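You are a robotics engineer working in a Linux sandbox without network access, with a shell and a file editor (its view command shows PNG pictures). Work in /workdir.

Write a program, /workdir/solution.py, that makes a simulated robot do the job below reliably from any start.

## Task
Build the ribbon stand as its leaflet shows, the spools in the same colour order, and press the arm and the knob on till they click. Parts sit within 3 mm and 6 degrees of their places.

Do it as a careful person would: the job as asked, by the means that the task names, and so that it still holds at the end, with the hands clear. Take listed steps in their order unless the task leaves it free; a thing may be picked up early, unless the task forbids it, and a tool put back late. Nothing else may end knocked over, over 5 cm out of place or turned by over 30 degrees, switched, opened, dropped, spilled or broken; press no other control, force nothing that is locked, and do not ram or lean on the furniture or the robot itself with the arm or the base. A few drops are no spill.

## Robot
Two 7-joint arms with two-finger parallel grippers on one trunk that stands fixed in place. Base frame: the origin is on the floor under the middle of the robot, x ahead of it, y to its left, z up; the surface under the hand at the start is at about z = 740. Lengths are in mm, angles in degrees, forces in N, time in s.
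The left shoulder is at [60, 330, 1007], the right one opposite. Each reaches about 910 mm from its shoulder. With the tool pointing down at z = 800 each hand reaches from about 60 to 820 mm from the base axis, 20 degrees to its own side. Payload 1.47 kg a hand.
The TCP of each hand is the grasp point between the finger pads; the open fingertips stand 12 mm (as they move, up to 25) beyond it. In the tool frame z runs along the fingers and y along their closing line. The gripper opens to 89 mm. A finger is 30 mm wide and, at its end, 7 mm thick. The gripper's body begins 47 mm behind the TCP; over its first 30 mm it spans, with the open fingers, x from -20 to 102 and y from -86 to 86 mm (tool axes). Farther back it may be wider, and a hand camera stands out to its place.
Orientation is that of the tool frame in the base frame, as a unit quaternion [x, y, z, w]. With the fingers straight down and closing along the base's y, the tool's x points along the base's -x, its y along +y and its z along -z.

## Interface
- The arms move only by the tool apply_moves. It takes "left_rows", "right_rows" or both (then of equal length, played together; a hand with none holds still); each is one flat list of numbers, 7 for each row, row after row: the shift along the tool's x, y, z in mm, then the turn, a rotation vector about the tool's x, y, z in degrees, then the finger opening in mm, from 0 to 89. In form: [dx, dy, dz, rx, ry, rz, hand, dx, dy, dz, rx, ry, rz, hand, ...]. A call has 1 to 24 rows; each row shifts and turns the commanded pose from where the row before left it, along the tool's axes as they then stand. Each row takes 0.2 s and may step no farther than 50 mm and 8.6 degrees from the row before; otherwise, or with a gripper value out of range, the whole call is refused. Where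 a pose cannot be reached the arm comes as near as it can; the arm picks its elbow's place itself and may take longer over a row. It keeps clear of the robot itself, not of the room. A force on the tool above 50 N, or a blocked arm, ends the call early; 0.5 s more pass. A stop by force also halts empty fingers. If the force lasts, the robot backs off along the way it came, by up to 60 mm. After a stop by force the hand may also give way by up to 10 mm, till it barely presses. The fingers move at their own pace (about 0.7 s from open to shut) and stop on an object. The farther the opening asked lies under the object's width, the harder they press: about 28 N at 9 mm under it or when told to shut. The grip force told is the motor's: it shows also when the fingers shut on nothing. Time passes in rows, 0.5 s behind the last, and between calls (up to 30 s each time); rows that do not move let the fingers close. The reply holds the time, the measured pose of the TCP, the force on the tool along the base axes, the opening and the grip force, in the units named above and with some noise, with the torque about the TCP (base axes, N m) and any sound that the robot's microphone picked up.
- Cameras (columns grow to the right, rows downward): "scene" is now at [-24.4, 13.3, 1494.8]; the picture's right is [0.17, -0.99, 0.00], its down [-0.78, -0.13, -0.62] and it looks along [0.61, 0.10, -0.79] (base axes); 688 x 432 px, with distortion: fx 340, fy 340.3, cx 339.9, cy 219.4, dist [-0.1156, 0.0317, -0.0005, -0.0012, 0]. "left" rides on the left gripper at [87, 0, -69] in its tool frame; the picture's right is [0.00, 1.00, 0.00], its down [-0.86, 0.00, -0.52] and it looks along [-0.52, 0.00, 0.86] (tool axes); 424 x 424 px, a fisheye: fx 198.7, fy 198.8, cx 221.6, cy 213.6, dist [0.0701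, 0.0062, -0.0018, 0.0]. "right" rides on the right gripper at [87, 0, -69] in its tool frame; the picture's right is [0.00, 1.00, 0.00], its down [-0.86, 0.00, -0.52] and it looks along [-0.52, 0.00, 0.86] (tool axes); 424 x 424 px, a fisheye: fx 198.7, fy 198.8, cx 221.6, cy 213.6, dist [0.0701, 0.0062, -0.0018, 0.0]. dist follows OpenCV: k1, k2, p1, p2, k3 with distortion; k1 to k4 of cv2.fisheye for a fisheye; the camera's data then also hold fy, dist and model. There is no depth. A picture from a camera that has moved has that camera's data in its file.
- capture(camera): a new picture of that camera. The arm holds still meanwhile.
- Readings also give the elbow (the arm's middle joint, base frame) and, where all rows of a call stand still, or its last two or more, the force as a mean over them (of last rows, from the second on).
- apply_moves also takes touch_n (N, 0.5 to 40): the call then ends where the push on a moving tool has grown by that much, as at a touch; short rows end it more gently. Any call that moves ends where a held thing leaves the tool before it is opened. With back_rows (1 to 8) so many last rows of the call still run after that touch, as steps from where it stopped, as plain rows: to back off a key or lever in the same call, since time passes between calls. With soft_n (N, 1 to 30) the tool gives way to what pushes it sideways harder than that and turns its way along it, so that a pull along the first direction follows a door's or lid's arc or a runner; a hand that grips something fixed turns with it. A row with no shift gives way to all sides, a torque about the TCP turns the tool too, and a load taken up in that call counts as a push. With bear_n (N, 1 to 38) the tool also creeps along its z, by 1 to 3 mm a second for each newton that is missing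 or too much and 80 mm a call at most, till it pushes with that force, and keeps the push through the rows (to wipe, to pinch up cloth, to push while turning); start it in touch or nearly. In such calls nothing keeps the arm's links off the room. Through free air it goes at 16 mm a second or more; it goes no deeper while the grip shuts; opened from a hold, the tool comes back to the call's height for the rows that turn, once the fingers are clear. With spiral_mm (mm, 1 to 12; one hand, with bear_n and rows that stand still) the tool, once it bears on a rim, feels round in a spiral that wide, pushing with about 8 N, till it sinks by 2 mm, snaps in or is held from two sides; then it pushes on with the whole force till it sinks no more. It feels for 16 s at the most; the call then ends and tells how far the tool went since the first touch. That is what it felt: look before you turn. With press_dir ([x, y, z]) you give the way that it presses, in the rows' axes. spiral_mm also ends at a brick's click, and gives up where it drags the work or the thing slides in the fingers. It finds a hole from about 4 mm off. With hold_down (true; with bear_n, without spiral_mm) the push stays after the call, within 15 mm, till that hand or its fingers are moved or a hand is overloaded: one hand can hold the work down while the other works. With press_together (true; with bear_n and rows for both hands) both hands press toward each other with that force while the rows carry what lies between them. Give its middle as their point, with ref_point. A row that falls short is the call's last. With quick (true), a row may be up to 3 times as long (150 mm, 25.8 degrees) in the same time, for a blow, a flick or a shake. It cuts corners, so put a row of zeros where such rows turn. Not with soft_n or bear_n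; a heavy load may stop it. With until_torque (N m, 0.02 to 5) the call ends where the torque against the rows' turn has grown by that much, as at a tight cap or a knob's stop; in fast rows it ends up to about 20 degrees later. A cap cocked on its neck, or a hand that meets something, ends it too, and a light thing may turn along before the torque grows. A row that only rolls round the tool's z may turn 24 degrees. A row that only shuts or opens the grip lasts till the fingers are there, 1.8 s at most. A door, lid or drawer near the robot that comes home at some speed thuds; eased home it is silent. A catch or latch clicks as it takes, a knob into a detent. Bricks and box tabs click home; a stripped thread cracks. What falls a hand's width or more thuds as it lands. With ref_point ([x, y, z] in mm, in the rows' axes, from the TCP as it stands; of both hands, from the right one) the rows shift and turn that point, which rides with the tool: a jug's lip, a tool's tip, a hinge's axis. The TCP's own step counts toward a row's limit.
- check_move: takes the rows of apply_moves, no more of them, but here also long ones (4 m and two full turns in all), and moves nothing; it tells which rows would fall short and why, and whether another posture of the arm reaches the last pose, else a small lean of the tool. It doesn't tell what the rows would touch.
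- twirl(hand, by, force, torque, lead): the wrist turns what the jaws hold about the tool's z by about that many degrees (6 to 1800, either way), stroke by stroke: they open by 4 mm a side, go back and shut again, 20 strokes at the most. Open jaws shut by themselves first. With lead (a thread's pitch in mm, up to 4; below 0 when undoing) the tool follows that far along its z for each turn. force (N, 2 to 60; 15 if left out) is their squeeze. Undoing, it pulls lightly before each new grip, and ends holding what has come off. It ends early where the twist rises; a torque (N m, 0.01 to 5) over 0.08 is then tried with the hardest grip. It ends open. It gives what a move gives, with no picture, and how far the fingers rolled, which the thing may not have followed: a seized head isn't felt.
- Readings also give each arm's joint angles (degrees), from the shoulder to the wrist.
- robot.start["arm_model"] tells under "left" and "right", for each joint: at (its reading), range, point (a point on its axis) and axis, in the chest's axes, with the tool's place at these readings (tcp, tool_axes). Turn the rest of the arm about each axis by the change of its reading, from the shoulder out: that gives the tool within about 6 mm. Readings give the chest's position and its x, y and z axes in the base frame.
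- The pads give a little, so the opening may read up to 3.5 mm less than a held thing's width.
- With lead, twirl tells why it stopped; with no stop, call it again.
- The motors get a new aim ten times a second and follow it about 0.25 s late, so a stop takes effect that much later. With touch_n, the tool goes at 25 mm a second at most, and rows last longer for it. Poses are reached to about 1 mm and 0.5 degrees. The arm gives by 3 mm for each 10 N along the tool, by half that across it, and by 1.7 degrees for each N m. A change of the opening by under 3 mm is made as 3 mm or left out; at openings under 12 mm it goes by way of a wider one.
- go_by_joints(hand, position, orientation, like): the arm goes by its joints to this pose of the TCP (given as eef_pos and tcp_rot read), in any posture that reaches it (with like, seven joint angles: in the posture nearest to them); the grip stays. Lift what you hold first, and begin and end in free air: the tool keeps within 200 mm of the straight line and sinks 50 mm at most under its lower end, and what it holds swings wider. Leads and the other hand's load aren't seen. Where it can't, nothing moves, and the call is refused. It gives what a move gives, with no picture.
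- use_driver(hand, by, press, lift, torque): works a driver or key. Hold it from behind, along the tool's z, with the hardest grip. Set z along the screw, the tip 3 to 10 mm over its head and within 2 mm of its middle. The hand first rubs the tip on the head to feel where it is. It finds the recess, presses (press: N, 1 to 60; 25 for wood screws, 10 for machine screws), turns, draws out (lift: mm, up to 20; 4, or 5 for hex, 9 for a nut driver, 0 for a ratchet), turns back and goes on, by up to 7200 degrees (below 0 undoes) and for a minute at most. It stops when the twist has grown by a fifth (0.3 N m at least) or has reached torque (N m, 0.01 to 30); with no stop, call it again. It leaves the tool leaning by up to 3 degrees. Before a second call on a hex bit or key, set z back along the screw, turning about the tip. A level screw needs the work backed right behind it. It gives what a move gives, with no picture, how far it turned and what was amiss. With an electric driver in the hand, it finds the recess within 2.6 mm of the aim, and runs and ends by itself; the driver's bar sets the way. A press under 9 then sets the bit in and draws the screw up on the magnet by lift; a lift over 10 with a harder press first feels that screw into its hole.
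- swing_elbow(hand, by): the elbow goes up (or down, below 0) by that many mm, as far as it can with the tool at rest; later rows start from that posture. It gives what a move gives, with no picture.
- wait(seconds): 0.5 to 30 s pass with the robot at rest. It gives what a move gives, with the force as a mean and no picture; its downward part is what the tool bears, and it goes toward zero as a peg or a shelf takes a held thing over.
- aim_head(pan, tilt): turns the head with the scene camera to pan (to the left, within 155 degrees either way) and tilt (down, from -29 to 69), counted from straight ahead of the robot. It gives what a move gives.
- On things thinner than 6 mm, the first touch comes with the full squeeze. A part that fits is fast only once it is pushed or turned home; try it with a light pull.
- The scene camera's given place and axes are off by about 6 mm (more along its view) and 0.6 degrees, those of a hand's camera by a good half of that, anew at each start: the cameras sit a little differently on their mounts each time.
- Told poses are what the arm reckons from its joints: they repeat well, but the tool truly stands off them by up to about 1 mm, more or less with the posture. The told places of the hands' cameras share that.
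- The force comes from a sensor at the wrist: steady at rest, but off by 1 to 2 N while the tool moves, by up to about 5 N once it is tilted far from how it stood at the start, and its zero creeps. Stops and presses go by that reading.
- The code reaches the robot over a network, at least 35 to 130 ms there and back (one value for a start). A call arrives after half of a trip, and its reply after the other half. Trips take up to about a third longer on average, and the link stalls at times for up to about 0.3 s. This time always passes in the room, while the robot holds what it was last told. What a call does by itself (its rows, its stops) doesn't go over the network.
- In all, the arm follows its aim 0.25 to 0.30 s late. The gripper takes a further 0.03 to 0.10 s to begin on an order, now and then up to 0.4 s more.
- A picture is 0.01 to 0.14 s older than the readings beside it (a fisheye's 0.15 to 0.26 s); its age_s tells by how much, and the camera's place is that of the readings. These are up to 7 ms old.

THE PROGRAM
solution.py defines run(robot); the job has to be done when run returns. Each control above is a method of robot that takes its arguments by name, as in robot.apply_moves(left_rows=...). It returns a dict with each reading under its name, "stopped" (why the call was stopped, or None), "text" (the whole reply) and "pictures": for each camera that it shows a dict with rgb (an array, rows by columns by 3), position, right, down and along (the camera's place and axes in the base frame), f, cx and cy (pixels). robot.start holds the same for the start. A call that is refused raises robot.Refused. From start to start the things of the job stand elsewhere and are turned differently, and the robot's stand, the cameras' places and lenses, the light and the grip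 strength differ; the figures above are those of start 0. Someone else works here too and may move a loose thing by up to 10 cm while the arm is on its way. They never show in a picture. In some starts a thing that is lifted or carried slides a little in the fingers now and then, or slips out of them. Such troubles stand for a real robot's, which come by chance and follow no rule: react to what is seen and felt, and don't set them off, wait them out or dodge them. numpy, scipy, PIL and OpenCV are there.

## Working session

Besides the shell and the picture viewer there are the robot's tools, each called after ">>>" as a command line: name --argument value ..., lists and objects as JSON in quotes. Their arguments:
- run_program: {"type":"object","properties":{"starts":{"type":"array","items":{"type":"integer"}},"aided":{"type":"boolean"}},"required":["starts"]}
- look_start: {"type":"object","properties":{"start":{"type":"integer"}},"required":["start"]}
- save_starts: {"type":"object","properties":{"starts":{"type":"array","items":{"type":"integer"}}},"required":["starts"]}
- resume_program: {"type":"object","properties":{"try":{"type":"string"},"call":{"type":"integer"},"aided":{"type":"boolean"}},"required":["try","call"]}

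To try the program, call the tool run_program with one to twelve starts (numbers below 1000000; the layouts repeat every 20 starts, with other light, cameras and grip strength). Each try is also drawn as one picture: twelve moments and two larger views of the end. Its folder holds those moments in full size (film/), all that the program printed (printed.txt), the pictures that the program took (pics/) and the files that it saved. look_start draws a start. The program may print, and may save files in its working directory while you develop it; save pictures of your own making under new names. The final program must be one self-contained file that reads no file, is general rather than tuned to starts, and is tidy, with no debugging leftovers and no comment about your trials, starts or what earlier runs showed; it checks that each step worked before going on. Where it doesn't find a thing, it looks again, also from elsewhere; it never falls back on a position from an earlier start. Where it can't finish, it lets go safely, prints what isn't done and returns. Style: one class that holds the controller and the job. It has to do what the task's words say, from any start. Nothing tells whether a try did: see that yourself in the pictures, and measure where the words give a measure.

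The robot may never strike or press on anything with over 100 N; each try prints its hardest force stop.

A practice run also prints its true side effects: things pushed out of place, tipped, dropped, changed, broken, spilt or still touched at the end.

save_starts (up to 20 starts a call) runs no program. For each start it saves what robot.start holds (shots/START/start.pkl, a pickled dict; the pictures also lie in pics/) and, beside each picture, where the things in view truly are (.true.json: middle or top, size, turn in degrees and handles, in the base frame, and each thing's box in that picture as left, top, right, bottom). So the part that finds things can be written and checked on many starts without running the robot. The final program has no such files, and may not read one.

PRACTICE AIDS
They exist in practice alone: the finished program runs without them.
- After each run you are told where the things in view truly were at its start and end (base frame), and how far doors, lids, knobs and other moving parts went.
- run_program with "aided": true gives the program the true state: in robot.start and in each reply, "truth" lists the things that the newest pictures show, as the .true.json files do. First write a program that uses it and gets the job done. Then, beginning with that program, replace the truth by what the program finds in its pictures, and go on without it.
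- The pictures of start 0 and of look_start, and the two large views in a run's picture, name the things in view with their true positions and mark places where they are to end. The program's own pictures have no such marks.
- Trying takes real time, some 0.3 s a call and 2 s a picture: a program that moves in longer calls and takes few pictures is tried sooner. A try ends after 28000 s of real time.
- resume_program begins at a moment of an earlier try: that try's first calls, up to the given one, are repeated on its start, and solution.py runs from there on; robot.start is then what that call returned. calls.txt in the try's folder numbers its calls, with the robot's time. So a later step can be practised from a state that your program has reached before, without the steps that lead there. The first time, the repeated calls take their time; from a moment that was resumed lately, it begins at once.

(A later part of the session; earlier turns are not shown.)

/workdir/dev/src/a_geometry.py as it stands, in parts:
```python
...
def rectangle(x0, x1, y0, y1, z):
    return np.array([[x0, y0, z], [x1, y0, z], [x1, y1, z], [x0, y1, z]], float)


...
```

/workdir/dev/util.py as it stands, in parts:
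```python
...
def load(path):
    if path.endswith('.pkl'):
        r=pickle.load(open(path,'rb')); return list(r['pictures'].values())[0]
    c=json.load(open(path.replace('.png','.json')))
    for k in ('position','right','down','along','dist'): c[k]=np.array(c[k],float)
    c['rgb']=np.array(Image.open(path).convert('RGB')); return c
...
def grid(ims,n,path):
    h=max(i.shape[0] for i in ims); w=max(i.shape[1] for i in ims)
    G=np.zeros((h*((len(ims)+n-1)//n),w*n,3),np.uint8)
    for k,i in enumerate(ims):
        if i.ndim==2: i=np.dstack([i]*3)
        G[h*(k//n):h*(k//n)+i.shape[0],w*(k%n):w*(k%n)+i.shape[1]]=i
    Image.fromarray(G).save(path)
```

```bash
cd /workdir && cat dev/src/a_geometry.py && cat dev/src/c_vision.py
```

```text
"""Builds the ribbon stand: upright, arm, five spools in the leaflet's order, knob.

The left hand looks, carries and fits; the right hand backs the upright against
the pushes. Parts are found by fitting edge models to the left hand's pictures.
Lengths are in mm, angles in degrees, forces in N; poses are 4x4 matrices.
"""
from types import SimpleNamespace as Record

import cv2
import numpy as np
from numpy.linalg import inv, norm
from scipy import ndimage
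from scipy.optimize import least_squares, linear_sum_assignment
from scipy.spatial import ConvexHull
from scipy.spatial.transform import Rotation

UP = np.array([0.0, 0.0, 1.0])


def unit(v):
    v = np.asarray(v, float)
    return v / (norm(v, axis=-1, keepdims=True) + 1e-12)


def wrap(angle):
    return (angle + 180.0) % 360.0 - 180.0


def bearing(v):
    return np.degrees(np.arctan2(v[1], v[0]))


def between(a, b):
    """The angle between two directions."""
    return np.degrees(np.arccos(np.clip(unit(a) @ unit(b), -1, 1)))


def pose(rotation=np.eye(3), position=(0, 0, 0)):
    result = np.eye(4)
    result[:3, :3] = rotation
    result[:3, 3] = position
    return result


def shift(x, y, z):
    return pose(position=(x, y, z))


def turn(x, y, z):
    """A turn by a rotation vector."""
    return pose(cv2.Rodrigues(np.radians([float(x), float(y), float(z)]))[0])


def turn_of(frame):
    return Rotation.from_matrix(frame[:3, :3]).as_rotvec(degrees=True)


def apply(frame, points):
    return np.asarray(points, float) @ frame[:3, :3].T + frame[:3, 3]


def tool_pose(point, heading, tilt, at=(0, 0, 0)):
    """The tool with its own point `at` on `point` and its closing line level.

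    The camera's side faces `heading`; a positive tilt raises the camera.
    """
    rotation = (turn(0, 0, heading) @ turn(0, -tilt, 0) @ turn(180, 0, 0))[:3, :3]
    return pose(rotation, np.asarray(point, float) - rotation @ np.asarray(at, float))


def tool_angles(tool):
    """Heading and tilt of a tool pose."""
    heading = bearing(tool[:3, 1]) + 90
    ahead = turn(0, 0, heading)[:3, 0]
    return wrap(heading), np.degrees(np.arctan2(tool[:3, 2] @ ahead, -tool[2, 2]))


def ring(radius, z, count=48):
    angles = np.linspace(0, 2 * np.pi, count, endpoint=False)
    return np.column_stack([radius * np.cos(angles), radius * np.sin(angles), np.full(count, float(z))])


def lathe(*profile):
    """Corners of a round body, from (radius, z) pairs."""
    return np.vstack([ring(radius, z) for radius, z in profile])


def lattice(xs, ys, zs):
    return np.stack(np.meshgrid(xs, ys, zs, indexing="ij"), -1).reshape(-1, 3).astype(float)


def rectangle(x0, x1, y0, y1, z):
    return np.array([[x0, y0, z], [x1, y0, z], [x1, y1, z], [x0, y1, z]], float)


def model(bodies, outlines=(), spacing=2.5):
    """Edge samples of convex bodies and of (polygon, normal) outlines on their faces."""
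    edges, solids = [], []
    for corners in bodies:
        hull = ConvexHull(corners)
        normals = hull.equations[:, :3]
        solids.append(np.unique(hull.equations.round(5), axis=0))
        for face, neighbours in enumerate(hull.neighbors):
            for k, other in enumerate(neighbours):
                cosine = normals[face] @ normals[other]
                if face < other and cosine < 0.99999:
                    a, b = corners[np.delete(hull.simplices[face], k)]
                    edges.append((a, b, normals[face], normals[other], cosine < 0.5))
    for polygon, normal in outlines:
        edges += [(a, b, normal, normal, True) for a, b in zip(polygon, np.roll(polygon, 1, 0))]
    rows = []
    for a, b, first, second, sharp in edges:
        count = max(1, round(norm(b - a) / spacing))
        rows += [np.r_[a + (b - a) * (k + 0.5) / count, (b - a) / count, first, second, sharp] for k in range(count)]
    rows = np.array(rows)
    return Record(points=rows[:, :3], steps=rows[:, 3:6], first=rows[:, 6:9], second=rows[:, 9:12],
                  sharp=rows[:, 12] > 0, solids=solids, bodies=list(bodies), outlines=list(outlines))


def joined(*placed):
    """One model from (model, pose) pairs."""
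    return model([apply(frame, body) for part, frame in placed for body in part.bodies],
                 [(apply(frame, polygon), frame[:3, :3] @ normal)
                  for part, frame in placed for polygon, normal in part.outlines])


def behind(solids, eye, points):
    """Which points the convex solids hide from the eye."""
    hidden = np.zeros(len(points), bool)
    for planes in solids:
        start = planes[:, :3] @ eye + planes[:, 3] + 0.25
        rate = (points - eye) @ planes[:, :3].T + 1e-12
        crossing = -start / rate
        entry = np.where(rate < 0, crossing, 0).max(1)
        hidden |= np.maximum(entry, 0) < np.minimum(np.where(rate > 0, crossing, 1).min(1), 1)
    return hidden


def fingertip(opening):
    """How far the fingertips stand beyond the TCP."""
    return np.sqrt(55.0 ** 2 - (opening / 2 - 9.0) ** 2) - 30.0


def finger_bodies(opening):
    """Corners of both pads and their links, in the tool frame."""
    tip, half = fingertip(opening), opening / 2
    pad = np.vstack([lattice((-15, 15), (half, half + 7.5), [tip]),
                     lattice((-15, 15), (half, half + 10), [tip - 40]),
                     lattice((-9, 9), [half + 22], [tip - 48])])
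    link = np.vstack([lattice((-13, 13), (half + 3, half + 27), [tip - 42]),
                      lattice((-19, 19), (half + 3, half + 42), [tip - 68]),
                      lattice((-19, 19), (14, 56), [-85])])
    return [body * [1, side, 1] for body in (pad, link) for side in (1, -1)]


# The plinth's x runs from the socket to the far end. The other parts share the
# axes of the finished stand: z along the arm, x up; their seats lie on that axis.
HUES = {"red": 25, "yellow": 79, "green": 138, "blue": 242, "purple": 305}
SPOOL = model([lathe((28, 0), (28, 20))],
              [(ring(radius, z), side * UP) for radius in (7.5, 16.2) for z, side in ((0, -1), (20, 1))])
MODELS = {
    "plinth": model([np.vstack([lathe((6, 0), (6, 28))[::3] + corner for corner in rectangle(-89, 89, -39, 39, 0)])],
                    [(rectangle(-76.5, -53.5, -22.5, 22.5, 28), UP)], spacing=3.5),
    "upright": model([np.vstack([lathe((22, -22), (22, 0)), lattice([-88], (-22, 22), (-22, 0))])],
                     [(ring(6.3, 0), UP)]),
    "arm": model([lathe((5, -16), (6, -15), (6, 0)), lathe((10, 0), (10, 5)),
                  lathe((6, 5), (6, 110)), lathe((4, 110), (4, 119.2), (3.3, 120))]),
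    "knob": model([lathe((13, 0), (13, 15), (11, 17.5), (6, 19.4), (1, 20))]),
    "rest": model([lattice((-50, 50), (-20, 20), (0, 4))]
                  + [lattice((x - 4, x + 4), (y - 3, y + 3), (4, 21)) for x in (-42, 42) for y in (-10, 10)]),
    **{colour: SPOOL for colour in HUES},
}
UPRIGHT_ON_PLINTH = pose([[0, 0, 1], [0, -1, 0], [1, 0, 0]], (-54, 0, 96))
ARM_ON_REST = pose([[0, 0, 1], [0, -1, 0], [1, 0, 0]], (-58, 0, 20))
TENON, SHOULDER, TIP = 16.0, 110.0, 120.0
FIRST_SPOOL, SPOOL_PITCH = 5.5, 20.5

# The leaflet's frame lies on its foot line under the "from above" panel, x toward its back.
LEAFLET_LEAN = 27.0
PANEL_ON_LEAFLET = turn(0, LEAFLET_LEAN, 0) @ pose([[0, 0, -1], [-1, 0, 0], [0, 1, 0]], (0, 0, 45))
STRIPES = -35.2 + 14.6 * np.arange(6)
PANEL = model([], [(rectangle(-67, 67, -32, 32, 0), UP), (rectangle(STRIPES[0], STRIPES[-1], -20, 20, 0), UP)])

    # ------------------------------------------------------------------ pictures

    def make_view(self, picture):
        camera = pose(Rotation.from_matrix(np.column_stack(
            [picture["right"], picture["down"], picture["along"]])).as_matrix(), picture["position"])
        rgb = np.asarray(picture["rgb"], np.float32)
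        fingers = [ConvexHull(body).equations - [0, 0, 0, 0.2] for body in finger_bodies(self.width() + 0.5)]
        return Record(rgb=rgb, smooth=cv2.GaussianBlur(rgb, (0, 0), 0.6), lens=picture, fingers=fingers,
                      tool=camera @ inv(self.told_mount), held=self.held, in_hand=self.in_hand)

    def capture(self):
        return self.make_view(self.robot.capture(camera="left")["pictures"]["left"])

    @staticmethod
    def pixels(lens, points):
        """Fisheye projection of points given in the camera's frame."""
        radius = np.hypot(points[..., 0], points[..., 1]) + 1e-9
        angle = np.arctan2(radius, points[..., 2])
        scale = angle * np.polyval([*np.asarray(lens["dist"])[::-1], 1], np.minimum(angle, 1.5) ** 2) / radius
        return np.stack([lens["f"] * scale * points[..., 0] + lens["cx"],
                         lens["fy"] * scale * points[..., 1] + lens["cy"]], -1)

    def project(self, view, points):
        return self.pixels(view.lens, apply(inv(view.tool @ self.mount), points))

    @staticmethod
    def sample(image, pixels):
        flat = pixels.reshape(-1, 2).astype(np.float32)
        rows = np.resize(flat, (len(flat) // 1024 + 1, 1024, 2))
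        values = cv2.remap(image, rows, None, cv2.INTER_LINEAR, borderMode=cv2.BORDER_REPLICATE)
        return values.reshape(-1, 3)[:len(flat)].reshape(*pixels.shape[:-1], 3)

    def in_sight(self, view, points, blockers=()):
        """Which points show in the picture past the hand and the (solids, pose) blockers."""
        camera = view.tool @ self.mount
        rays = unit(apply(inv(camera), points))
        seen = (rays[:, 2] > 0.55) & (rays[:, 1] < 0.6 * rays[:, 2])
        pixels = self.pixels(view.lens, rays)
        seen &= (pixels > 2).all(1) & (pixels < np.array(view.rgb.shape[1::-1]) - 3).all(1)
        for solids, frame in [(view.fingers, view.tool), *blockers]:
            local = inv(frame)
            seen[seen] = ~behind(solids, apply(local, camera[:3, 3]), apply(local, points[seen]))
        return seen

    def colours(self, view, points):
        """Colours at those of the points that are in sight."""
        return self.sample(view.smooth, self.project(view, points[self.in_sight(view, points)]))

    def table_white(self, view, centre, radii):
        """The colour of the bare table around a place."""
        colours = self.colours(view, np.vstack([ring(r, self.table) for r in radii]) + [centre[0], centre[1], 0])
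        if len(colours) < 8:
            return np.full(3, 170.0)
        return np.median(colours[colours.min(1) >= np.percentile(colours.min(1), 55)], 0) + 1

    @staticmethod
    def tint(colours, white):
        """Hue, saturation and log brightness of colours, relative to a white."""
        red, green, blue = np.moveaxis(np.log(colours / white + 0.05), -1, 0)
        a, b = red - green, (red + green) / 2 - blue
        return np.degrees(np.arctan2(b, a)), np.hypot(a, b), (red + green + blue) / 3

    # ------------------------------------------------------------------ edge fitting

    def match_edges(self, view, shape, frame, reach, blockers):
        """For the visible edge samples of a shape, the picture's edges within `reach` pixels."""
        eye = apply(inv(frame), (view.tool @ self.mount)[:3, 3])
        rays = unit(eye - shape.points)
        first, second = (rays * shape.first).sum(1), (rays * shape.second).sum(1)
        index = np.flatnonzero((first * second < 0) | (shape.sharp & (np.minimum(first, second) > 0.2)))
        index = index[self.in_sight(view, apply(frame, shape.points[index]), [(shape.solids, frame), *blockers])]
        points = shape.points[index]
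        pixels = self.project(view, apply(frame, points))
        along = self.project(view, apply(frame, points + shape.steps[index])) - pixels
        length = np.minimum(norm(along, axis=1), 4.0)
        along = unit(along)
        across = along[:, ::-1] * [1, -1]
        offsets = np.arange(-reach - 1, reach + 1.01, 0.5)
        line = pixels[:, None] + offsets[:, None] * across[:, None]
        profile = sum(self.sample(view.smooth, line + k * along[:, None]) for k in (-1, 0, 1)) / 3
        change = profile[:, 2:] - profile[:, :-2]
        slope = norm(change + 1.5 * (change - change.mean(2, keepdims=True)), axis=2)
        before, middle, after = slope[:, :-2], slope[:, 1:-1], slope[:, 2:]
        contrast = middle / (profile[:, 2:-2].mean(2) + 40)
        strength = contrast ** 2 / (contrast ** 2 + 0.09 ** 2) * ((middle >= before) & (middle > after))
        merit = strength * contrast ** 0.25 * np.exp(-0.8 * (offsets[2:-2] / reach) ** 2)
        best = (np.arange(len(index)), merit.argmax(1))
        bend = np.minimum(before[best] - 2 * middle[best] + after[best], -1e-3)
        distance = offsets[2:-2][best[1]] + np.clip(0.25 * (before[best] - after[best]) / bend, -0.3, 0.3)
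        return Record(points=points, targets=pixels + distance[:, None] * across, across=across,
                      distance=distance, length=length, strength=strength[best])

    def fit(self, views, shape, guess, slack, reaches=(6, 4, 3, 2, 2), pivot=None, in_hand=False, blockers=()):
        """Fits a shape's pose to the pictures; gives the pose and the share of its edges that show.

        `slack` is how far the guess may be off: three shifts and three turns about
        the pivot, in the base's axes or, for a held part, the tool's.
        """
        centre = apply(guess, shape.points.mean(0)) if pivot is None else np.asarray(pivot, float)
        slack = np.asarray(slack, float)

        def placed(x):
            return shift(*(centre + x[:3] * slack[:3])) @ turn(*(x[3:] * slack[3:])) @ shift(*-centre) @ guess

        def in_room(view, x):
            return view.tool @ placed(x) if in_hand else placed(x)

        def matched(x, reach):
            return [self.match_edges(view, shape, in_room(view, x), reach, [*blockers] + (
                [(MODELS[view.held].solids, view.tool @ view.in_hand)] if view.held and not in_hand else []))
                for view in views]

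        def misses(x):
            return np.concatenate([((self.project(view, apply(in_room(view, x), m.points)) - m.targets)
                                    * m.across).sum(1) for view, m in zip(views, matches)])

        x = np.zeros(6)
        for reach in reaches:
            matches = matched(x, reach)
            weight = np.concatenate([m.length * m.strength for m in matches])
            if weight.sum() < 10:
                return guess, 0.0
            miss = misses(x)
            slope = np.column_stack([(misses(x + 0.01 * axis) - miss) / 0.01 for axis in np.eye(6)])
            step = np.zeros(6)
            for spread in (reach, reach / 2, reach / 3, reach / 4, reach / 4):
                trust = 0.3 * weight / (1 + ((miss + slope @ step) / spread) ** 2) ** 1.5
                step = -np.linalg.solve(slope.T @ (trust[:, None] * slope) + np.eye(6), slope.T @ (trust * miss) + x)
            x += step
        matches = matched(x, 2)
        shown = sum((m.length * m.strength * np.exp(-0.5 * m.distance ** 2)).sum() for m in matches)
        return placed(x), shown / (sum(m.length.sum() for m in matches) + 5)

    def edge_map(self, view, xs, ys, z):
        """Edges of the picture laid on a level plane, as their doubled direction."""
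        points = lattice(xs, ys, [z])
        pixels = self.project(view, points).reshape(len(xs), len(ys), 2)
        image = cv2.GaussianBlur(np.log(self.sample(view.smooth, pixels) + 30), (0, 0), 0.7)
        image += 1.5 * (image - image.mean(2, keepdims=True))
        dx, dy = np.gradient(image, axis=(0, 1))
        doubled = ((dx + 1j * dy) ** 2).sum(2) / ((dx ** 2 + dy ** 2).sum(2) + 0.07 ** 2)
        seen = self.in_sight(view, points) & (self.leaflet_height(points) <= 0)
        return (doubled * seen.reshape(doubled.shape)).astype(np.complex64)

    def sweep(self, view, shape, lying, centre, radius, headings, count):
        """The poses on the table at which a shape's top view best fits the picture."""
        points, steps = apply(lying, shape.points), shape.steps @ lying[:3, :3].T
        rays = unit(apply(inv(lying), [0, 0, 2000]) - shape.points)
        first, second = (rays * shape.first).sum(1), (rays * shape.second).sum(1)
        use = (first * second < 0) | (shape.sharp & (np.minimum(first, second) > 0.2))
        use &= ~behind(shape.solids, apply(inv(lying), [0, 0, 2000]), shape.points)
        run = np.cumsum(norm(steps[:, :2], axis=1) * use)
        index = np.searchsorted(run, (np.arange(70) + 0.5) / 70 * run[-1])
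        spots = points[index, 0] + 1j * points[index, 1]
        normals = -np.exp(2j * np.arctan2(steps[index, 1], steps[index, 0]))
        levels = 4 * np.round(points[index, 2] / 4 + 0.01)
        cell, size = 2.0, int(radius) + 1
        border = int(np.abs(spots).max() / cell) + 2
        span = (np.arange(size + 2 * border) - border - (size - 1) / 2) * cell
        maps = {z: self.edge_map(view, centre[0] + span, centre[1] + span, self.table + z) for z in set(levels)}
        scores = np.zeros((len(headings), size, size), np.float32)
        for score, heading in zip(scores, headings):
            spin = np.exp(1j * np.radians(heading))
            for spot, normal, z in zip(spots * spin / cell, normals * spin ** 2, levels):
                i, j = border + round(spot.real), border + round(spot.imag)
                score += (maps[z][i:i + size, j:j + size] * np.complex64(normal.conjugate())).real / len(spots)
        peaks = np.argwhere((scores == ndimage.maximum_filter(scores, (7, 7, 7), mode="wrap")) & (scores > 0.15))
        peaks = sorted(peaks, key=lambda peak: -scores[tuple(peak)])[:count]
        return [shift(centre[0] + span[border + i], centre[1] + span[border + j], self.table)
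                @ turn(0, 0, headings[k]) @ lying for k, i, j in peaks]
```

```bash
cd /workdir && cat dev/t1.py dev/lib1.py dev/util.py dev/show.py
```

```text
import sys,glob,pickle,time; sys.path.insert(0,'dev')
import util
src=open('dev/src/a_geometry.py').read()+'''
class V:
    def __init__(s):
        s.told_mount=pose(np.column_stack([[0,1,0],[-0.85717,0,-0.51504],[-0.51504,0,0.85717]]),(87,0,-69)); s.mount=s.told_mount.copy(); s.table=740.; s.held=None; s.in_hand=None
    def width(s): return 88.8
    def leaflet_height(s,p): return p[:,0]*0-1
'''+open('dev/src/c_vision.py').read()
exec(src)
def draw(v,view,shape,T,im,k=3):
    m=v.match_edges(view,shape,T,2,[])
    for p,d,s in zip(v.project(view,apply(T,m.points)),m.distance,m.strength):
        cv2.circle(im,tuple(((p+.5)*k-.5).round().astype(int)),0,(0,255,0) if abs(d)<.8 and s>.4 else (255,0,0),-1)
if __name__=='__main__':
    v=V()
    r=pickle.load(open('runs/013_start15/v3.pkl','rb')); view=v.make_view(r['pictures']['left'])
    r=pickle.load(open('runs/013_start15/v4.pkl','rb')); view2=v.make_view(r['pictures']['left'])
    AR=joined((MODELS['arm'],ARM_ON_REST),(MODELS['rest'],np.eye(4)))
    for n,shape,ly,hd,cnt,vw in [('spool',SPOOL,np.eye(4),[0],8,view),('plinth',MODELS['plinth'],np.eye(4),np.arange(0,360,4),4,view),('upright',MODELS['upright'],shift(33,0,22),np.arange(0,360,5),4,view),('arm',AR,np.eye(4),np.arange(0,360,4),4,view2),('knob',MODELS['knob'],np.eye(4),[0],12,view)]:
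        t=time.time(); c=v.sweep(vw,shape,ly,(420,170),360,hd,cnt); t1=time.time()
        for g in c:
            T,sc=v.fit([vw],shape,g,[5,5,.01,.01,.01,5],reaches=(3,2,2))
            print(n,T[:3,3].round(1),round(bearing(T[:3,0]),1),round(sc,2))
        print(t1-t,time.time()-t1)
import numpy as np, cv2, pickle
from scipy.spatial.transform import Rotation as Rot
def unit(v):
    v=np.asarray(v,float); return v/np.linalg.norm(v)
def rz(a): return Rot.from_euler('z',a,degrees=True).as_matrix()
def ry(a): return Rot.from_euler('y',a,degrees=True).as_matrix()
def tool(psi,tilt): return rz(psi)@ry(-tilt)@np.diag([1.,-1,-1])
def tipz(w): return np.sqrt(55**2-(35.465-(89-w)/2)**2)-30.04
Z=np.array([0,0,1.])
class B:
    def __init__(s,robot):
        s.r=robot; s.last=robot.wait(seconds=0.5); s.aim={h:s.pose(h) for h in ('left','right')}
        s.w={h:(0 if s.last[h+'_grip_force']>5 else s.last[h+'_width']) for h in s.aim}
    def pose(s,h):
        return np.array(s.last[h+'_eef_pos'],float),Rot.from_quat(s.last[h+'_tcp_rot']).as_matrix()
    def move(s,h,p,R=None,w=None,step=40,say=None,n=1,**kw):
        p0,R0=s.aim[h]; p=np.asarray(p,float); R=R0 if R is None else R
        if w is not None: s.w[h]=w
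        rv=Rot.from_matrix(R0.T@R).as_rotvec()
        n=int(max(n,np.ceil(np.linalg.norm(p-p0)/step),np.ceil(np.degrees(np.linalg.norm(rv))/7.5)))
        rows=[[*((R0@Rot.from_rotvec(rv*i/n).as_matrix()).T@(p-p0)/n),*np.degrees(rv/n),s.w[h]] for i in range(n)]
        for i in range(0,len(rows),24):
            s.last=s.r.apply_moves(**{h+'_rows':[float(v) for r in rows[i:i+24] for v in r]},**kw)
            if s.last['stopped']: break
        q,Q=s.pose(h)
        s.aim[h]=(q,Q) if s.last['stopped'] or 'bear_n' in kw or 'soft_n' in kw else (p,R)
        ang=np.degrees(Rot.from_matrix(R.T@Q).magnitude())
        extra=[l[:75] if 'as much as was asked' in l else l for l in s.last['text'].split('\n') if not l.startswith(('left','right','chest','head','time'))]
        if say or extra or np.linalg.norm(q-p)>2.5 or ang>1.5:
            print(say,h,'at',q.round(1),'err',(q-p).round(1),round(ang,1),'FL',s.last['left_ft_force'],'FR',s.last['right_ft_force'],'w',s.last[h+'_width'],'t',s.last['time_s'],extra)
    def rel(s,h,d,**kw): s.move(h,s.aim[h][0]+np.asarray(d,float),**kw)
    def grip(s,h,w): s.rel(h,[0,0,0],w=w,say='grip')
    def shot(s,c,name,*what):
        r=s.r.capture(camera=c); r['state']=s.last
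        pickle.dump(r,open(f'{name}.pkl','wb'))
        for t in r['truth']:
            if any(k in t['name'] for k in what): print('   ',t['name'],t['centre'],t['yaw'],t['tilt'],t['foot_top_z'])
        return r
import numpy as np, cv2, pickle, json
from PIL import Image
def load(path):
    if path.endswith('.pkl'):
        r=pickle.load(open(path,'rb')); return list(r['pictures'].values())[0]
    c=json.load(open(path.replace('.png','.json')))
    for k in ('position','right','down','along','dist'): c[k]=np.array(c[k],float)
    c['rgb']=np.array(Image.open(path).convert('RGB')); return c
def project(c,P):
    P=np.asarray(P,float)-c['position']
    x,y,z=P@c['right'],P@c['down'],P@c['along']
    k=c['dist']
    if c['model']=='fisheye':
        r=np.hypot(x,y)+1e-12; t=np.arctan2(r,z); t2=t*t
        d=t*(1+t2*(k[0]+t2*(k[1]+t2*(k[2]+t2*k[3]))))
        u,v=d*x/r,d*y/r
    else:
        a,b=x/z,y/z; r2=a*a+b*b; g=1+r2*(k[0]+r2*(k[1]+r2*k[4]))
        u=a*g+2*k[2]*a*b+k[3]*(r2+2*a*a); v=b*g+k[2]*(r2+2*b*b)+2*k[3]*a*b
    return np.stack([c['f']*u+c['cx'],c['fy']*v+c['cy']],-1)
def plane(c,o,ex,ey,w,h,s):
    u,v=np.meshgrid((np.arange(int(w*s))+.5)/s-w/2,(np.arange(int(h*s))+.5)/s-h/2)
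    P=np.asarray(o,float)+u[...,None]*np.asarray(ex,float)+v[...,None]*np.asarray(ey,float)
    m=project(c,P).astype(np.float32)
    return cv2.remap(c['rgb'],m[...,0],m[...,1],cv2.INTER_CUBIC)
def grid(ims,n,path):
    h=max(i.shape[0] for i in ims); w=max(i.shape[1] for i in ims)
    G=np.zeros((h*((len(ims)+n-1)//n),w*n,3),np.uint8)
    for k,i in enumerate(ims):
        if i.ndim==2: i=np.dstack([i]*3)
        G[h*(k//n):h*(k//n)+i.shape[0],w*(k%n):w*(k%n)+i.shape[1]]=i
    Image.fromarray(G).save(path)
import sys,glob; sys.path.insert(0,'/workdir/dev')
from util import *
d=glob.glob(f'/workdir/runs/{int(sys.argv[1]):03d}_*')[0]+'/'
ims=[]
for n in sys.argv[2:]:
    f=glob.glob(d+f'pics/{int(n):03d}_*.png')[0] if n.isdigit() else d+n+'.pkl'
    im=load(f)['rgb'].copy()
    if im.shape[1]>500: im=im[:424,132:556].copy()
    cv2.putText(im,n,(3,16),0,0.55,(255,255,0),1); ims.append(im)
grid(ims,min(len(ims),3 if len(ims)<=9 and len(ims)!=4 and len(ims)!=8 else 4),'/workdir/v/a.png')
```

View /workdir/start0/pics/000_scene.png

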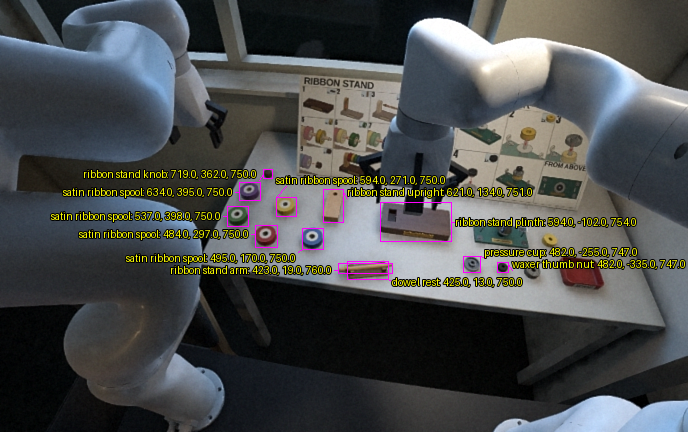

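```bash
cd /workdir && cat solution.py && python3 -c "
import sys; sys.path.insert(0,'dev')
from util import *
ims=[load(f'runs/013_start{s}/v{k}.pkl')['rgb'] for s in (0,15) for k in (2,3,4)]
grid(ims,3,'v/a.png')
import pickle
r=pickle.load(open('runs/013_start15/v3.pkl','rb'))
print(r.keys()); 
for t in r['truth']: print(t)
print(r['state'])
print({k:v for k,v in r['pictures']['left'].items() if k!='rgb'})
s=pickle.load(open('shots/0/start.pkl','rb')); print(s['arm_model']['left'])
"
```

```text
import numpy as np, cv2, pickle
from scipy.spatial.transform import Rotation as Rot
def unit(v):
    v=np.asarray(v,float); return v/np.linalg.norm(v)
def rz(a): return Rot.from_euler('z',a,degrees=True).as_matrix()
def ry(a): return Rot.from_euler('y',a,degrees=True).as_matrix()
def tool(psi,tilt): return rz(psi)@ry(-tilt)@np.diag([1.,-1,-1])
def tipz(w): return np.sqrt(55**2-(35.465-(89-w)/2)**2)-30.04
Z=np.array([0,0,1.])
class B:
    def __init__(s,robot):
        s.r=robot; s.last=robot.wait(seconds=0.5); s.aim={h:s.pose(h) for h in ('left','right')}
        s.w={h:(0 if s.last[h+'_grip_force']>5 else s.last[h+'_width']) for h in s.aim}
    def pose(s,h):
        return np.array(s.last[h+'_eef_pos'],float),Rot.from_quat(s.last[h+'_tcp_rot']).as_matrix()
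    def move(s,h,p,R=None,w=None,step=40,say=None,n=1,**kw):
        p0,R0=s.aim[h]; p=np.asarray(p,float); R=R0 if R is None else R
        if w is not None: s.w[h]=w
        rv=Rot.from_matrix(R0.T@R).as_rotvec()
        n=int(max(n,np.ceil(np.linalg.norm(p-p0)/step),np.ceil(np.degrees(np.linalg.norm(rv))/7.5)))
        rows=[[*((R0@Rot.from_rotvec(rv*i/n).as_matrix()).T@(p-p0)/n),*np.degrees(rv/n),s.w[h]] for i in range(n)]
        for i in range(0,len(rows),24):
            s.last=s.r.apply_moves(**{h+'_rows':[float(v) for r in rows[i:i+24] for v in r]},**kw)
            if s.last['stopped']: break
        q,Q=s.pose(h)
        s.aim[h]=(q,Q) if s.last['stopped'] or 'bear_n' in kw or 'soft_n' in kw else (p,R)
        ang=np.degrees(Rot.from_matrix(R.T@Q).magnitude())
        extra=[l[:75] if 'as much as was asked' in l else l for l in s.last['text'].split('\n') if not l.startswith(('left','right','chest','head','time'))]
        if say or extra or np.linalg.norm(q-p)>2.5 or ang>1.5:
            print(say,h,'at',q.round(1),'err',(q-p).round(1),round(ang,1),'FL',s.last['left_ft_force'],'FR',s.last['right_ft_force'],'w',s.last[h+'_width'],'t',s.last['time_s'],extra)
    def rel(s,h,d,**kw): s.move(h,s.aim[h][0]+np.asarray(d,float),**kw)
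    def grip(s,h,w): s.rel(h,[0,0,0],w=w,say='grip')
    def shot(s,c,name,*what):
        r=s.r.capture(camera=c); r['state']=s.last
        pickle.dump(r,open(f'{name}.pkl','wb'))
        for t in r['truth']:
            if any(k in t['name'] for k in what): print('   ',t['name'],t['centre'],t['yaw'],t['tilt'],t['foot_top_z'])
        return r
import io,contextlib
def run(robot):
  with contextlib.redirect_stdout(io.StringIO()):
    b=B(robot)
    b.move('right',[380,-400,1050],tool(100,0))
    b.move('left',[400,400,1050],tool(170,10)); b.rel('left',[0,0,0],n=2); b.shot('left','v0')
    b.move('left',[400,200,1050],tool(135,10)); b.rel('left',[0,0,0],n=2); b.shot('left','v1')
    b.move('left',[440,370,1030],tool(0,25)); b.rel('left',[0,0,0],n=2); b.shot('left','v2')
    b.move('left',[440,170,1030],tool(0,25)); b.rel('left',[0,0,0],n=2); b.shot('left','v3')
    b.move('left',[420,0,1030],tool(0,25)); b.rel('left',[0,0,0],n=2); b.shot('left','v4')
dict_keys(['stopped', 'text', 'taken', 'truth', 'pictures', 'state'])
{'name': 'ribbon stand plinth', 'centre': [461.0, -4.0, 754.0], 'size': [190.0, 90.0, 28.0], 'yaw': 56.0, 'tilt': 0, 'foot_top_z': [740.0, 768.0]}
{'name': 'ribbon stand upright', 'centre': [412.0, 222.0, 751.0], 'size': [110.0, 44.0, 22.0], 'yaw': -66.0, 'tilt': 0, 'foot_top_z': [740.0, 762.0]}
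{'name': 'satin ribbon spool', 'centre': [363.0, 463.0, 750.0], 'size': [56.0, 56.0, 20.0], 'yaw': 78.0, 'tilt': 0, 'foot_top_z': [740.0, 760.0]}
{'name': 'satin ribbon spool', 'centre': [517.0, 420.0, 750.0], 'size': [56.0, 56.0, 20.0], 'yaw': -18.0, 'tilt': 0, 'foot_top_z': [740.0, 760.0]}
{'name': 'satin ribbon spool', 'centre': [527.0, 330.0, 750.0], 'size': [56.0, 56.0, 20.0], 'yaw': 3.0, 'tilt': 0, 'foot_top_z': [740.0, 760.0]}
{'name': 'satin ribbon spool', 'centre': [294.0, 252.0, 750.0], 'size': [56.0, 56.0, 20.0], 'yaw': 95.0, 'tilt': 0, 'foot_top_z': [740.0, 760.0]}
{'name': 'satin ribbon spool', 'centre': [403.0, 348.0, 750.0], 'size': [56.0, 56.0, 20.0], 'yaw': -124.0, 'tilt': 0, 'foot_top_z': [740.0, 760.0]}
{'name': 'ribbon stand arm', 'centre': [285.0, 18.0, 760.0], 'size': [20.0, 20.0, 136.0], 'yaw': 32.0, 'tilt': 90, 'foot_top_z': [748.0, 771.0]}
{'name': 'ribbon stand knob', 'centre': [490.0, 505.0, 750.0], 'size': [26.0, 25.0, 20.0], 'yaw': -132.0, 'tilt': 0, 'foot_top_z': [740.0, 760.0]}
{'name': 'ribbon stand leaflet', 'centre': [672.0, 156.0, 873.0], 'size': [420.0, 193.0, 265.0], 'yaw': -90.0, 'tilt': 0, 'foot_top_z': [740.0, 1005.0]}
{'name': 'scrap tray', 'centre': [342.0, -445.0, 753.0], 'size': [100.0, 80.0, 26.0], 'yaw': -90.0, 'tilt': 0, 'foot_top_z': [740.0, 766.0]}
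{'name': 'new wax ring', 'centre': [442.0, -385.0, 748.0], 'size': [38.0, 36.0, 16.0], 'yaw': -90.0, 'tilt': 0, 'foot_top_z': [740.0, 756.0]}
{'name': 'worn wax ring', 'centre': [332.0, -315.0, 748.0], 'size': [38.0, 36.0, 16.0], 'yaw': -90.0, 'tilt': 0, 'foot_top_z': [740.0, 756.0]}
{'name': 'waxer thumb nut', 'centre': [332.0, -235.0, 747.0], 'size': [26.0, 25.0, 15.0], 'yaw': -90.0, 'tilt': 0, 'foot_top_z': [740.0, 755.0]}
{'name': 'dowel rest', 'centre': [289.0, 14.0, 750.0], 'size': [100.0, 40.0, 21.0], 'yaw': -58.0, 'tilt': 0, 'foot_top_z': [740.0, 761.0]}
{'name': 'yarn waxer leaflet', 'centre': [671.0, -295.0, 873.0], 'size': [420.0, 193.0, 265.0], 'yaw': -90.0, 'tilt': 0, 'foot_top_z': [740.0, 1005.0]}
{'stopped': None, 'text': "time_s: 18.0\nleft_eef_pos: [440.0, 170.0, 1029.7]\nleft_tcp_rot: [0.976, -0.002, 0.216, 0.0]\nleft_ft_force: [0.0, 0.3, 0.2]\nleft_mean force: [-0.01, 0.29, 0.16]\nleft_moment: [-0.03, 0.01, -0.03]\nleft_width: 88.9\nleft_grip_force: 0.0\nleft_joint angles: [11.0, -30.4, 14.6, 142.3, -4.1, 44.7, 27.3]\nleft_elbow: [-45.0, 336.9, 1285.1]\nright_eef_pos: [379.9, -399.7, 1050.2]\nright_tcp_rot: [0.642, 0.767, 0.0, 0.0]\nright_ft_force: [0.0, -0.2, 0.2]\nright_mean force: [0.08, -0.21, 0.16]\nright_moment: [0.03, 0.0, 0.0]\nright_width: 88.9\nright_grip_force: 0.1\nright_joint angles: [7.6, -31.0, -15.4, 130.7, -8.0, 79.5, -104.3]\nright_elbow: [-44.9, -358.0, 1283.8]\nleft joints allow a turn about the tool's z of: [250.0, -200.0]\nchest position: [0.1, -0.1, 1007.2]\nchest axes: [[1.0, 0.0, 0.0], [0.0, 1.0, 0.0], [0.0, 0.0, 1.0]]\nhead pan, tilt: [13.8, 60.1]", 'time_s': 18.0, 'left_eef_pos': [440.0, 170.0, 1029.7], 'left_tcp_rot': [0.976, -0.002, 0.216, 0.0], 'left_ft_force': [0.0, 0.3, 0.2], 'left_mean force': [-0.01, 0.29, 0.16], 'left_moment':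 [-0.03, 0.01, -0.03], 'left_width': 88.9, 'left_grip_force': 0.0, 'left_joint angles': [11.0, -30.4, 14.6, 142.3, -4.1, 44.7, 27.3], 'left_elbow': [-45.0, 336.9, 1285.1], 'right_eef_pos': [379.9, -399.7, 1050.2], 'right_tcp_rot': [0.642, 0.767, 0.0, 0.0], 'right_ft_force': [0.0, -0.2, 0.2], 'right_mean force': [0.08, -0.21, 0.16], 'right_moment': [0.03, 0.0, 0.0], 'right_width': 88.9, 'right_grip_force': 0.1, 'right_joint angles': [7.6, -31.0, -15.4, 130.7, -8.0, 79.5, -104.3], 'right_elbow': [-44.9, -358.0, 1283.8], "left joints allow a turn about the tool's z of": [250.0, -200.0], 'chest position': [0.1, -0.1, 1007.2], 'chest axes': [[1.0, 0.0, 0.0], [0.0, 1.0, 0.0], [0.0, 0.0, 1.0]], 'head pan, tilt': [13.8, 60.1], 'truth': [{'name': 'ribbon stand plinth', 'centre': [461.0, -4.0, 754.0], 'size': [190.0, 90.0, 28.0], 'yaw': 56.0, 'tilt': 0, 'foot_top_z': [740.0, 768.0]}, {'name': 'ribbon stand upright', 'centre': [412.0, 222.0, 751.0], 'size': [110.0, 44.0, 22.0], 'yaw': -66.0, 'tilt': 0, 'foot_top_z': [740.0, 762.0]}, {'name': 'satin ribbon spool', 'centre': [363.0, 463.0, 750.0], 'size': [56.0, 56.0, 20.0], 'yaw': 78.0, 'tilt': 0, 'foot_top_z': [740.0, 760.0]}, {'name': 'satin ribbon spool', 'centre': [517.0, 420.0, 750.0], 'size': [56.0, 56.0, 20.0], 'yaw': -18.0, 'tilt': 0, 'foot_top_z': [740.0, 760.0]}, {'name': 'satin ribbon spool', 'centre': [527.0, 330.0, 750.0], 'size': [56.0, 56.0, 20.0], 'yaw': 3.0, 'tilt': 0, 'foot_top_z': [740.0, 760.0]}, {'name': 'satin ribbon spool', 'centre': [294.0, 252.0, 750.0], 'size': [56.0, 56.0, 20.0], 'yaw': 95.0, 'tilt': 0, 'foot_top_z': [740.0, 760.0]}, {'name': 'satin ribbon spool', 'centre': [403.0, 348.0, 750.0], 'size': [56.0, 56.0, 20.0], 'yaw': -124.0, 'tilt': 0, 'foot_top_z': [740.0, 760.0]}, {'name': 'ribbon stand arm',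 'centre': [285.0, 18.0, 760.0], 'size': [20.0, 20.0, 136.0], 'yaw': 32.0, 'tilt': 90, 'foot_top_z': [748.0, 771.0]}, {'name': 'ribbon stand knob', 'centre': [490.0, 505.0, 750.0], 'size': [26.0, 25.0, 20.0], 'yaw': -132.0, 'tilt': 0, 'foot_top_z': [740.0, 760.0]}, {'name': 'ribbon stand leaflet', 'centre': [672.0, 156.0, 873.0], 'size': [420.0, 193.0, 265.0], 'yaw': -90.0, 'tilt': 0, 'foot_top_z': [740.0, 1005.0]}, {'name': 'scrap tray', 'centre': [342.0, -445.0, 753.0], 'size': [100.0, 80.0, 26.0], 'yaw': -90.0, 'tilt': 0, 'foot_top_z': [740.0, 766.0]}, {'name': 'new wax ring', 'centre': [442.0, -385.0, 748.0], 'size': [38.0, 36.0, 16.0], 'yaw': -90.0, 'tilt': 0, 'foot_top_z': [740.0, 756.0]}, {'name': 'worn wax ring', 'centre': [332.0, -315.0, 748.0], 'size': [38.0, 36.0, 16.0], 'yaw': -90.0, 'tilt': 0, 'foot_top_z': [740.0, 756.0]}, {'name': 'waxer thumb nut', 'centre': [332.0, -235.0, 747.0], 'size': [26.0, 25.0, 15.0], 'yaw': -90.0, 'tilt': 0, 'foot_top_z': [740.0, 755.0]}, {'name': 'dowel rest', 'centre': [289.0, 14.0, 750.0], 'size': [100.0, 40.0, 21.0], 'yaw': -58.0, 'tilt': 0, 'foot_top_z': [740.0, 761.0]}, {'name': 'yarn waxer leaflet', 'centre': [671.0, -295.0, 873.0], 'size': [420.0, 193.0, 265.0], 'yaw': -90.0, 'tilt': 0, 'foot_top_z': [740.0, 1005.0]}], 'pictures': {}}
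{'position': array([ 489.6,  169.5, 1128.6]), 'right': array([-0.0036, -1.    ,  0.002 ]), 'down': array([-0.994 ,  0.0038,  0.1089]), 'along': array([-0.1089, -0.0016, -0.994 ]), 'f': 198.7, 'cx': 221.6, 'cy': 213.6, 'fy': 198.8, 'dist': array([ 0.0701,  0.0062, -0.0018,  0.    ]), 'model': 'fisheye', 'age_s': 0.216}
{'at': [-84.57, -26.55, 61.34, 109.71, 23.28, 84.35, 151.58], 'range': [[-175.0, 175.0], [-116.0, 118.0], [-175.0, 175.0], [-3.0, 181.0], [-175.0, 175.0], [-95.0, 178.0], [-175.0, 175.0]], 'point': [[60.0, 330.0, 0.0], [60.0, 330.0, 0.0], [47.6, 199.6, 262.1], [95.6, 217.7, 273.4], [416.0, 356.6, 310.0], [416.0, 356.6, 310.0], [482.8, 392.6, 212.9]], 'axis': [[0.0, 0.0, -1.0], [-0.9955, 0.0946, 0.0], [0.0423, 0.4449, -0.8946], [-0.4032, 0.8268, 0.3922], [-0.8748, -0.474, 0.0999], [-0.4765, 0.8792, -0.0012], [0.0007, 0.0017, 1.0]], 'slides': [False, False, False, False, False, False, False], 'tcp': [482.7, 392.4, 63.1], 'tool_axes': [[-1.0, -0.0006, 0.0007], [-0.0006, 1.0, -0.0017], [-0.0007, -0.0017, -1.0]]}
```

View /workdir/v/a.png

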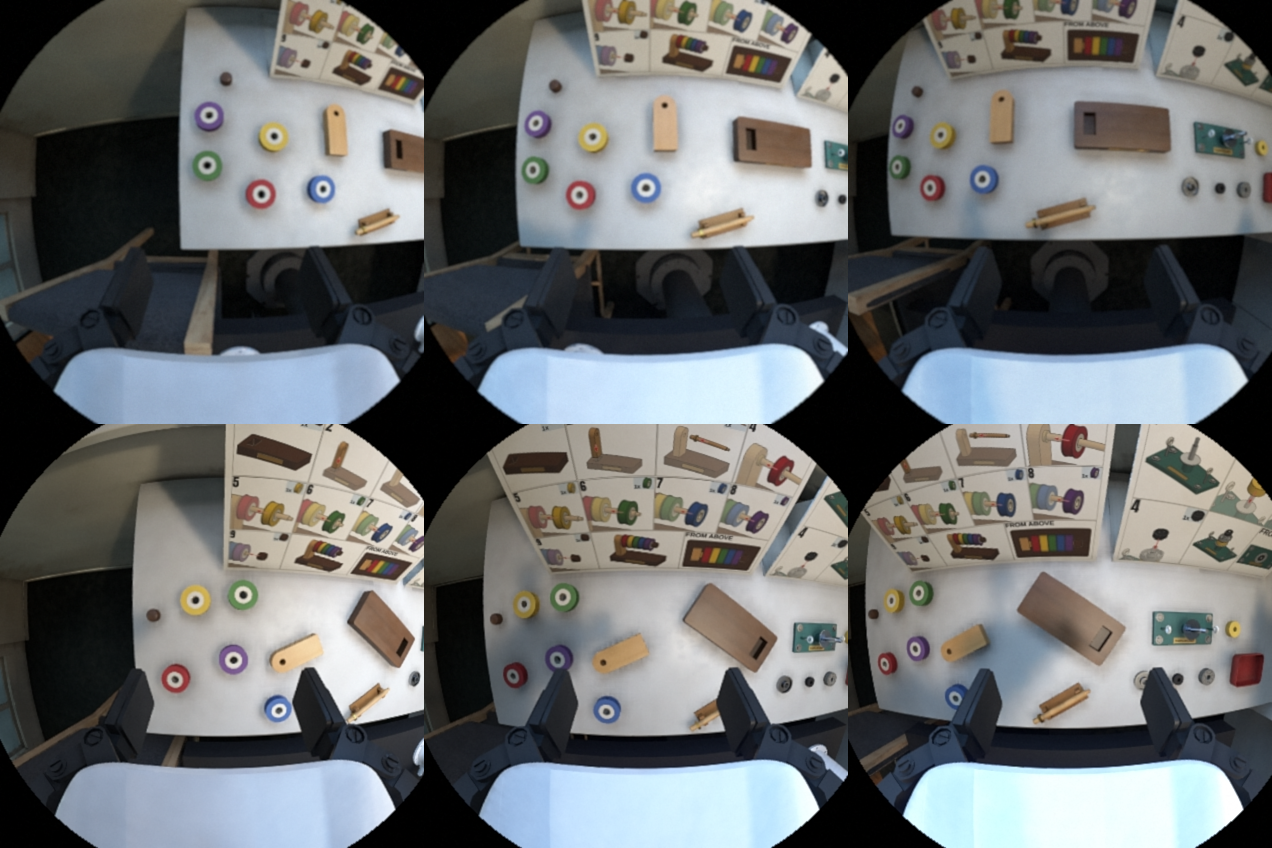

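```bash
cd /workdir && nproc && free -g && cat > dev/layouts.py <<'E'
import json,glob,numpy as np,cv2
from PIL import Image
def things(s):
    out={}
    for f in glob.glob(f'/workdir/shots/{s}/pics/*.true.json'):
        j=json.load(open(f)); j=j if isinstance(j,list) else j.get('things',j)
        for t in j: out[(t['name'],tuple(t['centre']))]=t
    return list(out.values())
if __name__=='__main__':
    ims=[]
    k=0.33
    for s in range(20):
        im=np.full((270,380,3),255,np.uint8)
        P=lambda x,y:(int((620-y)*k),int((1000-x)*k))
        for x in range(200,1000,100): cv2.line(im,P(x,620),P(x,-600),(225,225,225))
        for y in range(-500,700,100): cv2.line(im,P(200,y),P(1000,y),(225,225,225) if y else (150,150,150))
        for t in things(s):
            c=t['centre'];sz=t['size'];a=np.radians(t['yaw']);n=t['name']
            if 'arm' in n: continue
            col=(150,80,0) if 'plinth' in n else (230,150,0) if 'upright' in n or 'rest' in n else (0,0,255) if 'spool' in n else (255,0,0) if 'stand knob' in n else (120,120,120)
            if 'spool' in n or 'knob' in n: cv2.circle(im,P(*c[:2]),int(sz[0]/2*k),col,1);continue
            R=np.array([[np.cos(a),-np.sin(a)],[np.sin(a),np.cos(a)]])
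            pts=[P(*(R@np.array([i*sz[0]/2,j*sz[1]/2])+c[:2])) for i,j in((1,1),(1,-1),(-1,-1),(-1,1))]
            cv2.polylines(im,[np.array(pts)],True,col,1)
            if 'plinth' in n: cv2.circle(im,P(*(R@[-65,0]+c[:2])),3,col,-1)
            if 'upright' in n: cv2.circle(im,P(*(R@[-33,0]+c[:2])),2,(0,0,0),-1)
        cv2.putText(im,str(s),(3,16),0,.6,(0,0,0),2); cv2.rectangle(im,(0,0),(379,269),(0,0,0)); ims.append(im)
    import sys; sys.path.insert(0,'/workdir/dev'); from util import grid
    grid(ims,4,'/workdir/v/layouts.png')
E
python3 dev/layouts.py
```

```text
2
               total        used        free      shared  buff/cache   available
Mem:               3           0           3           0           0           3
Swap:              0           0           0
```

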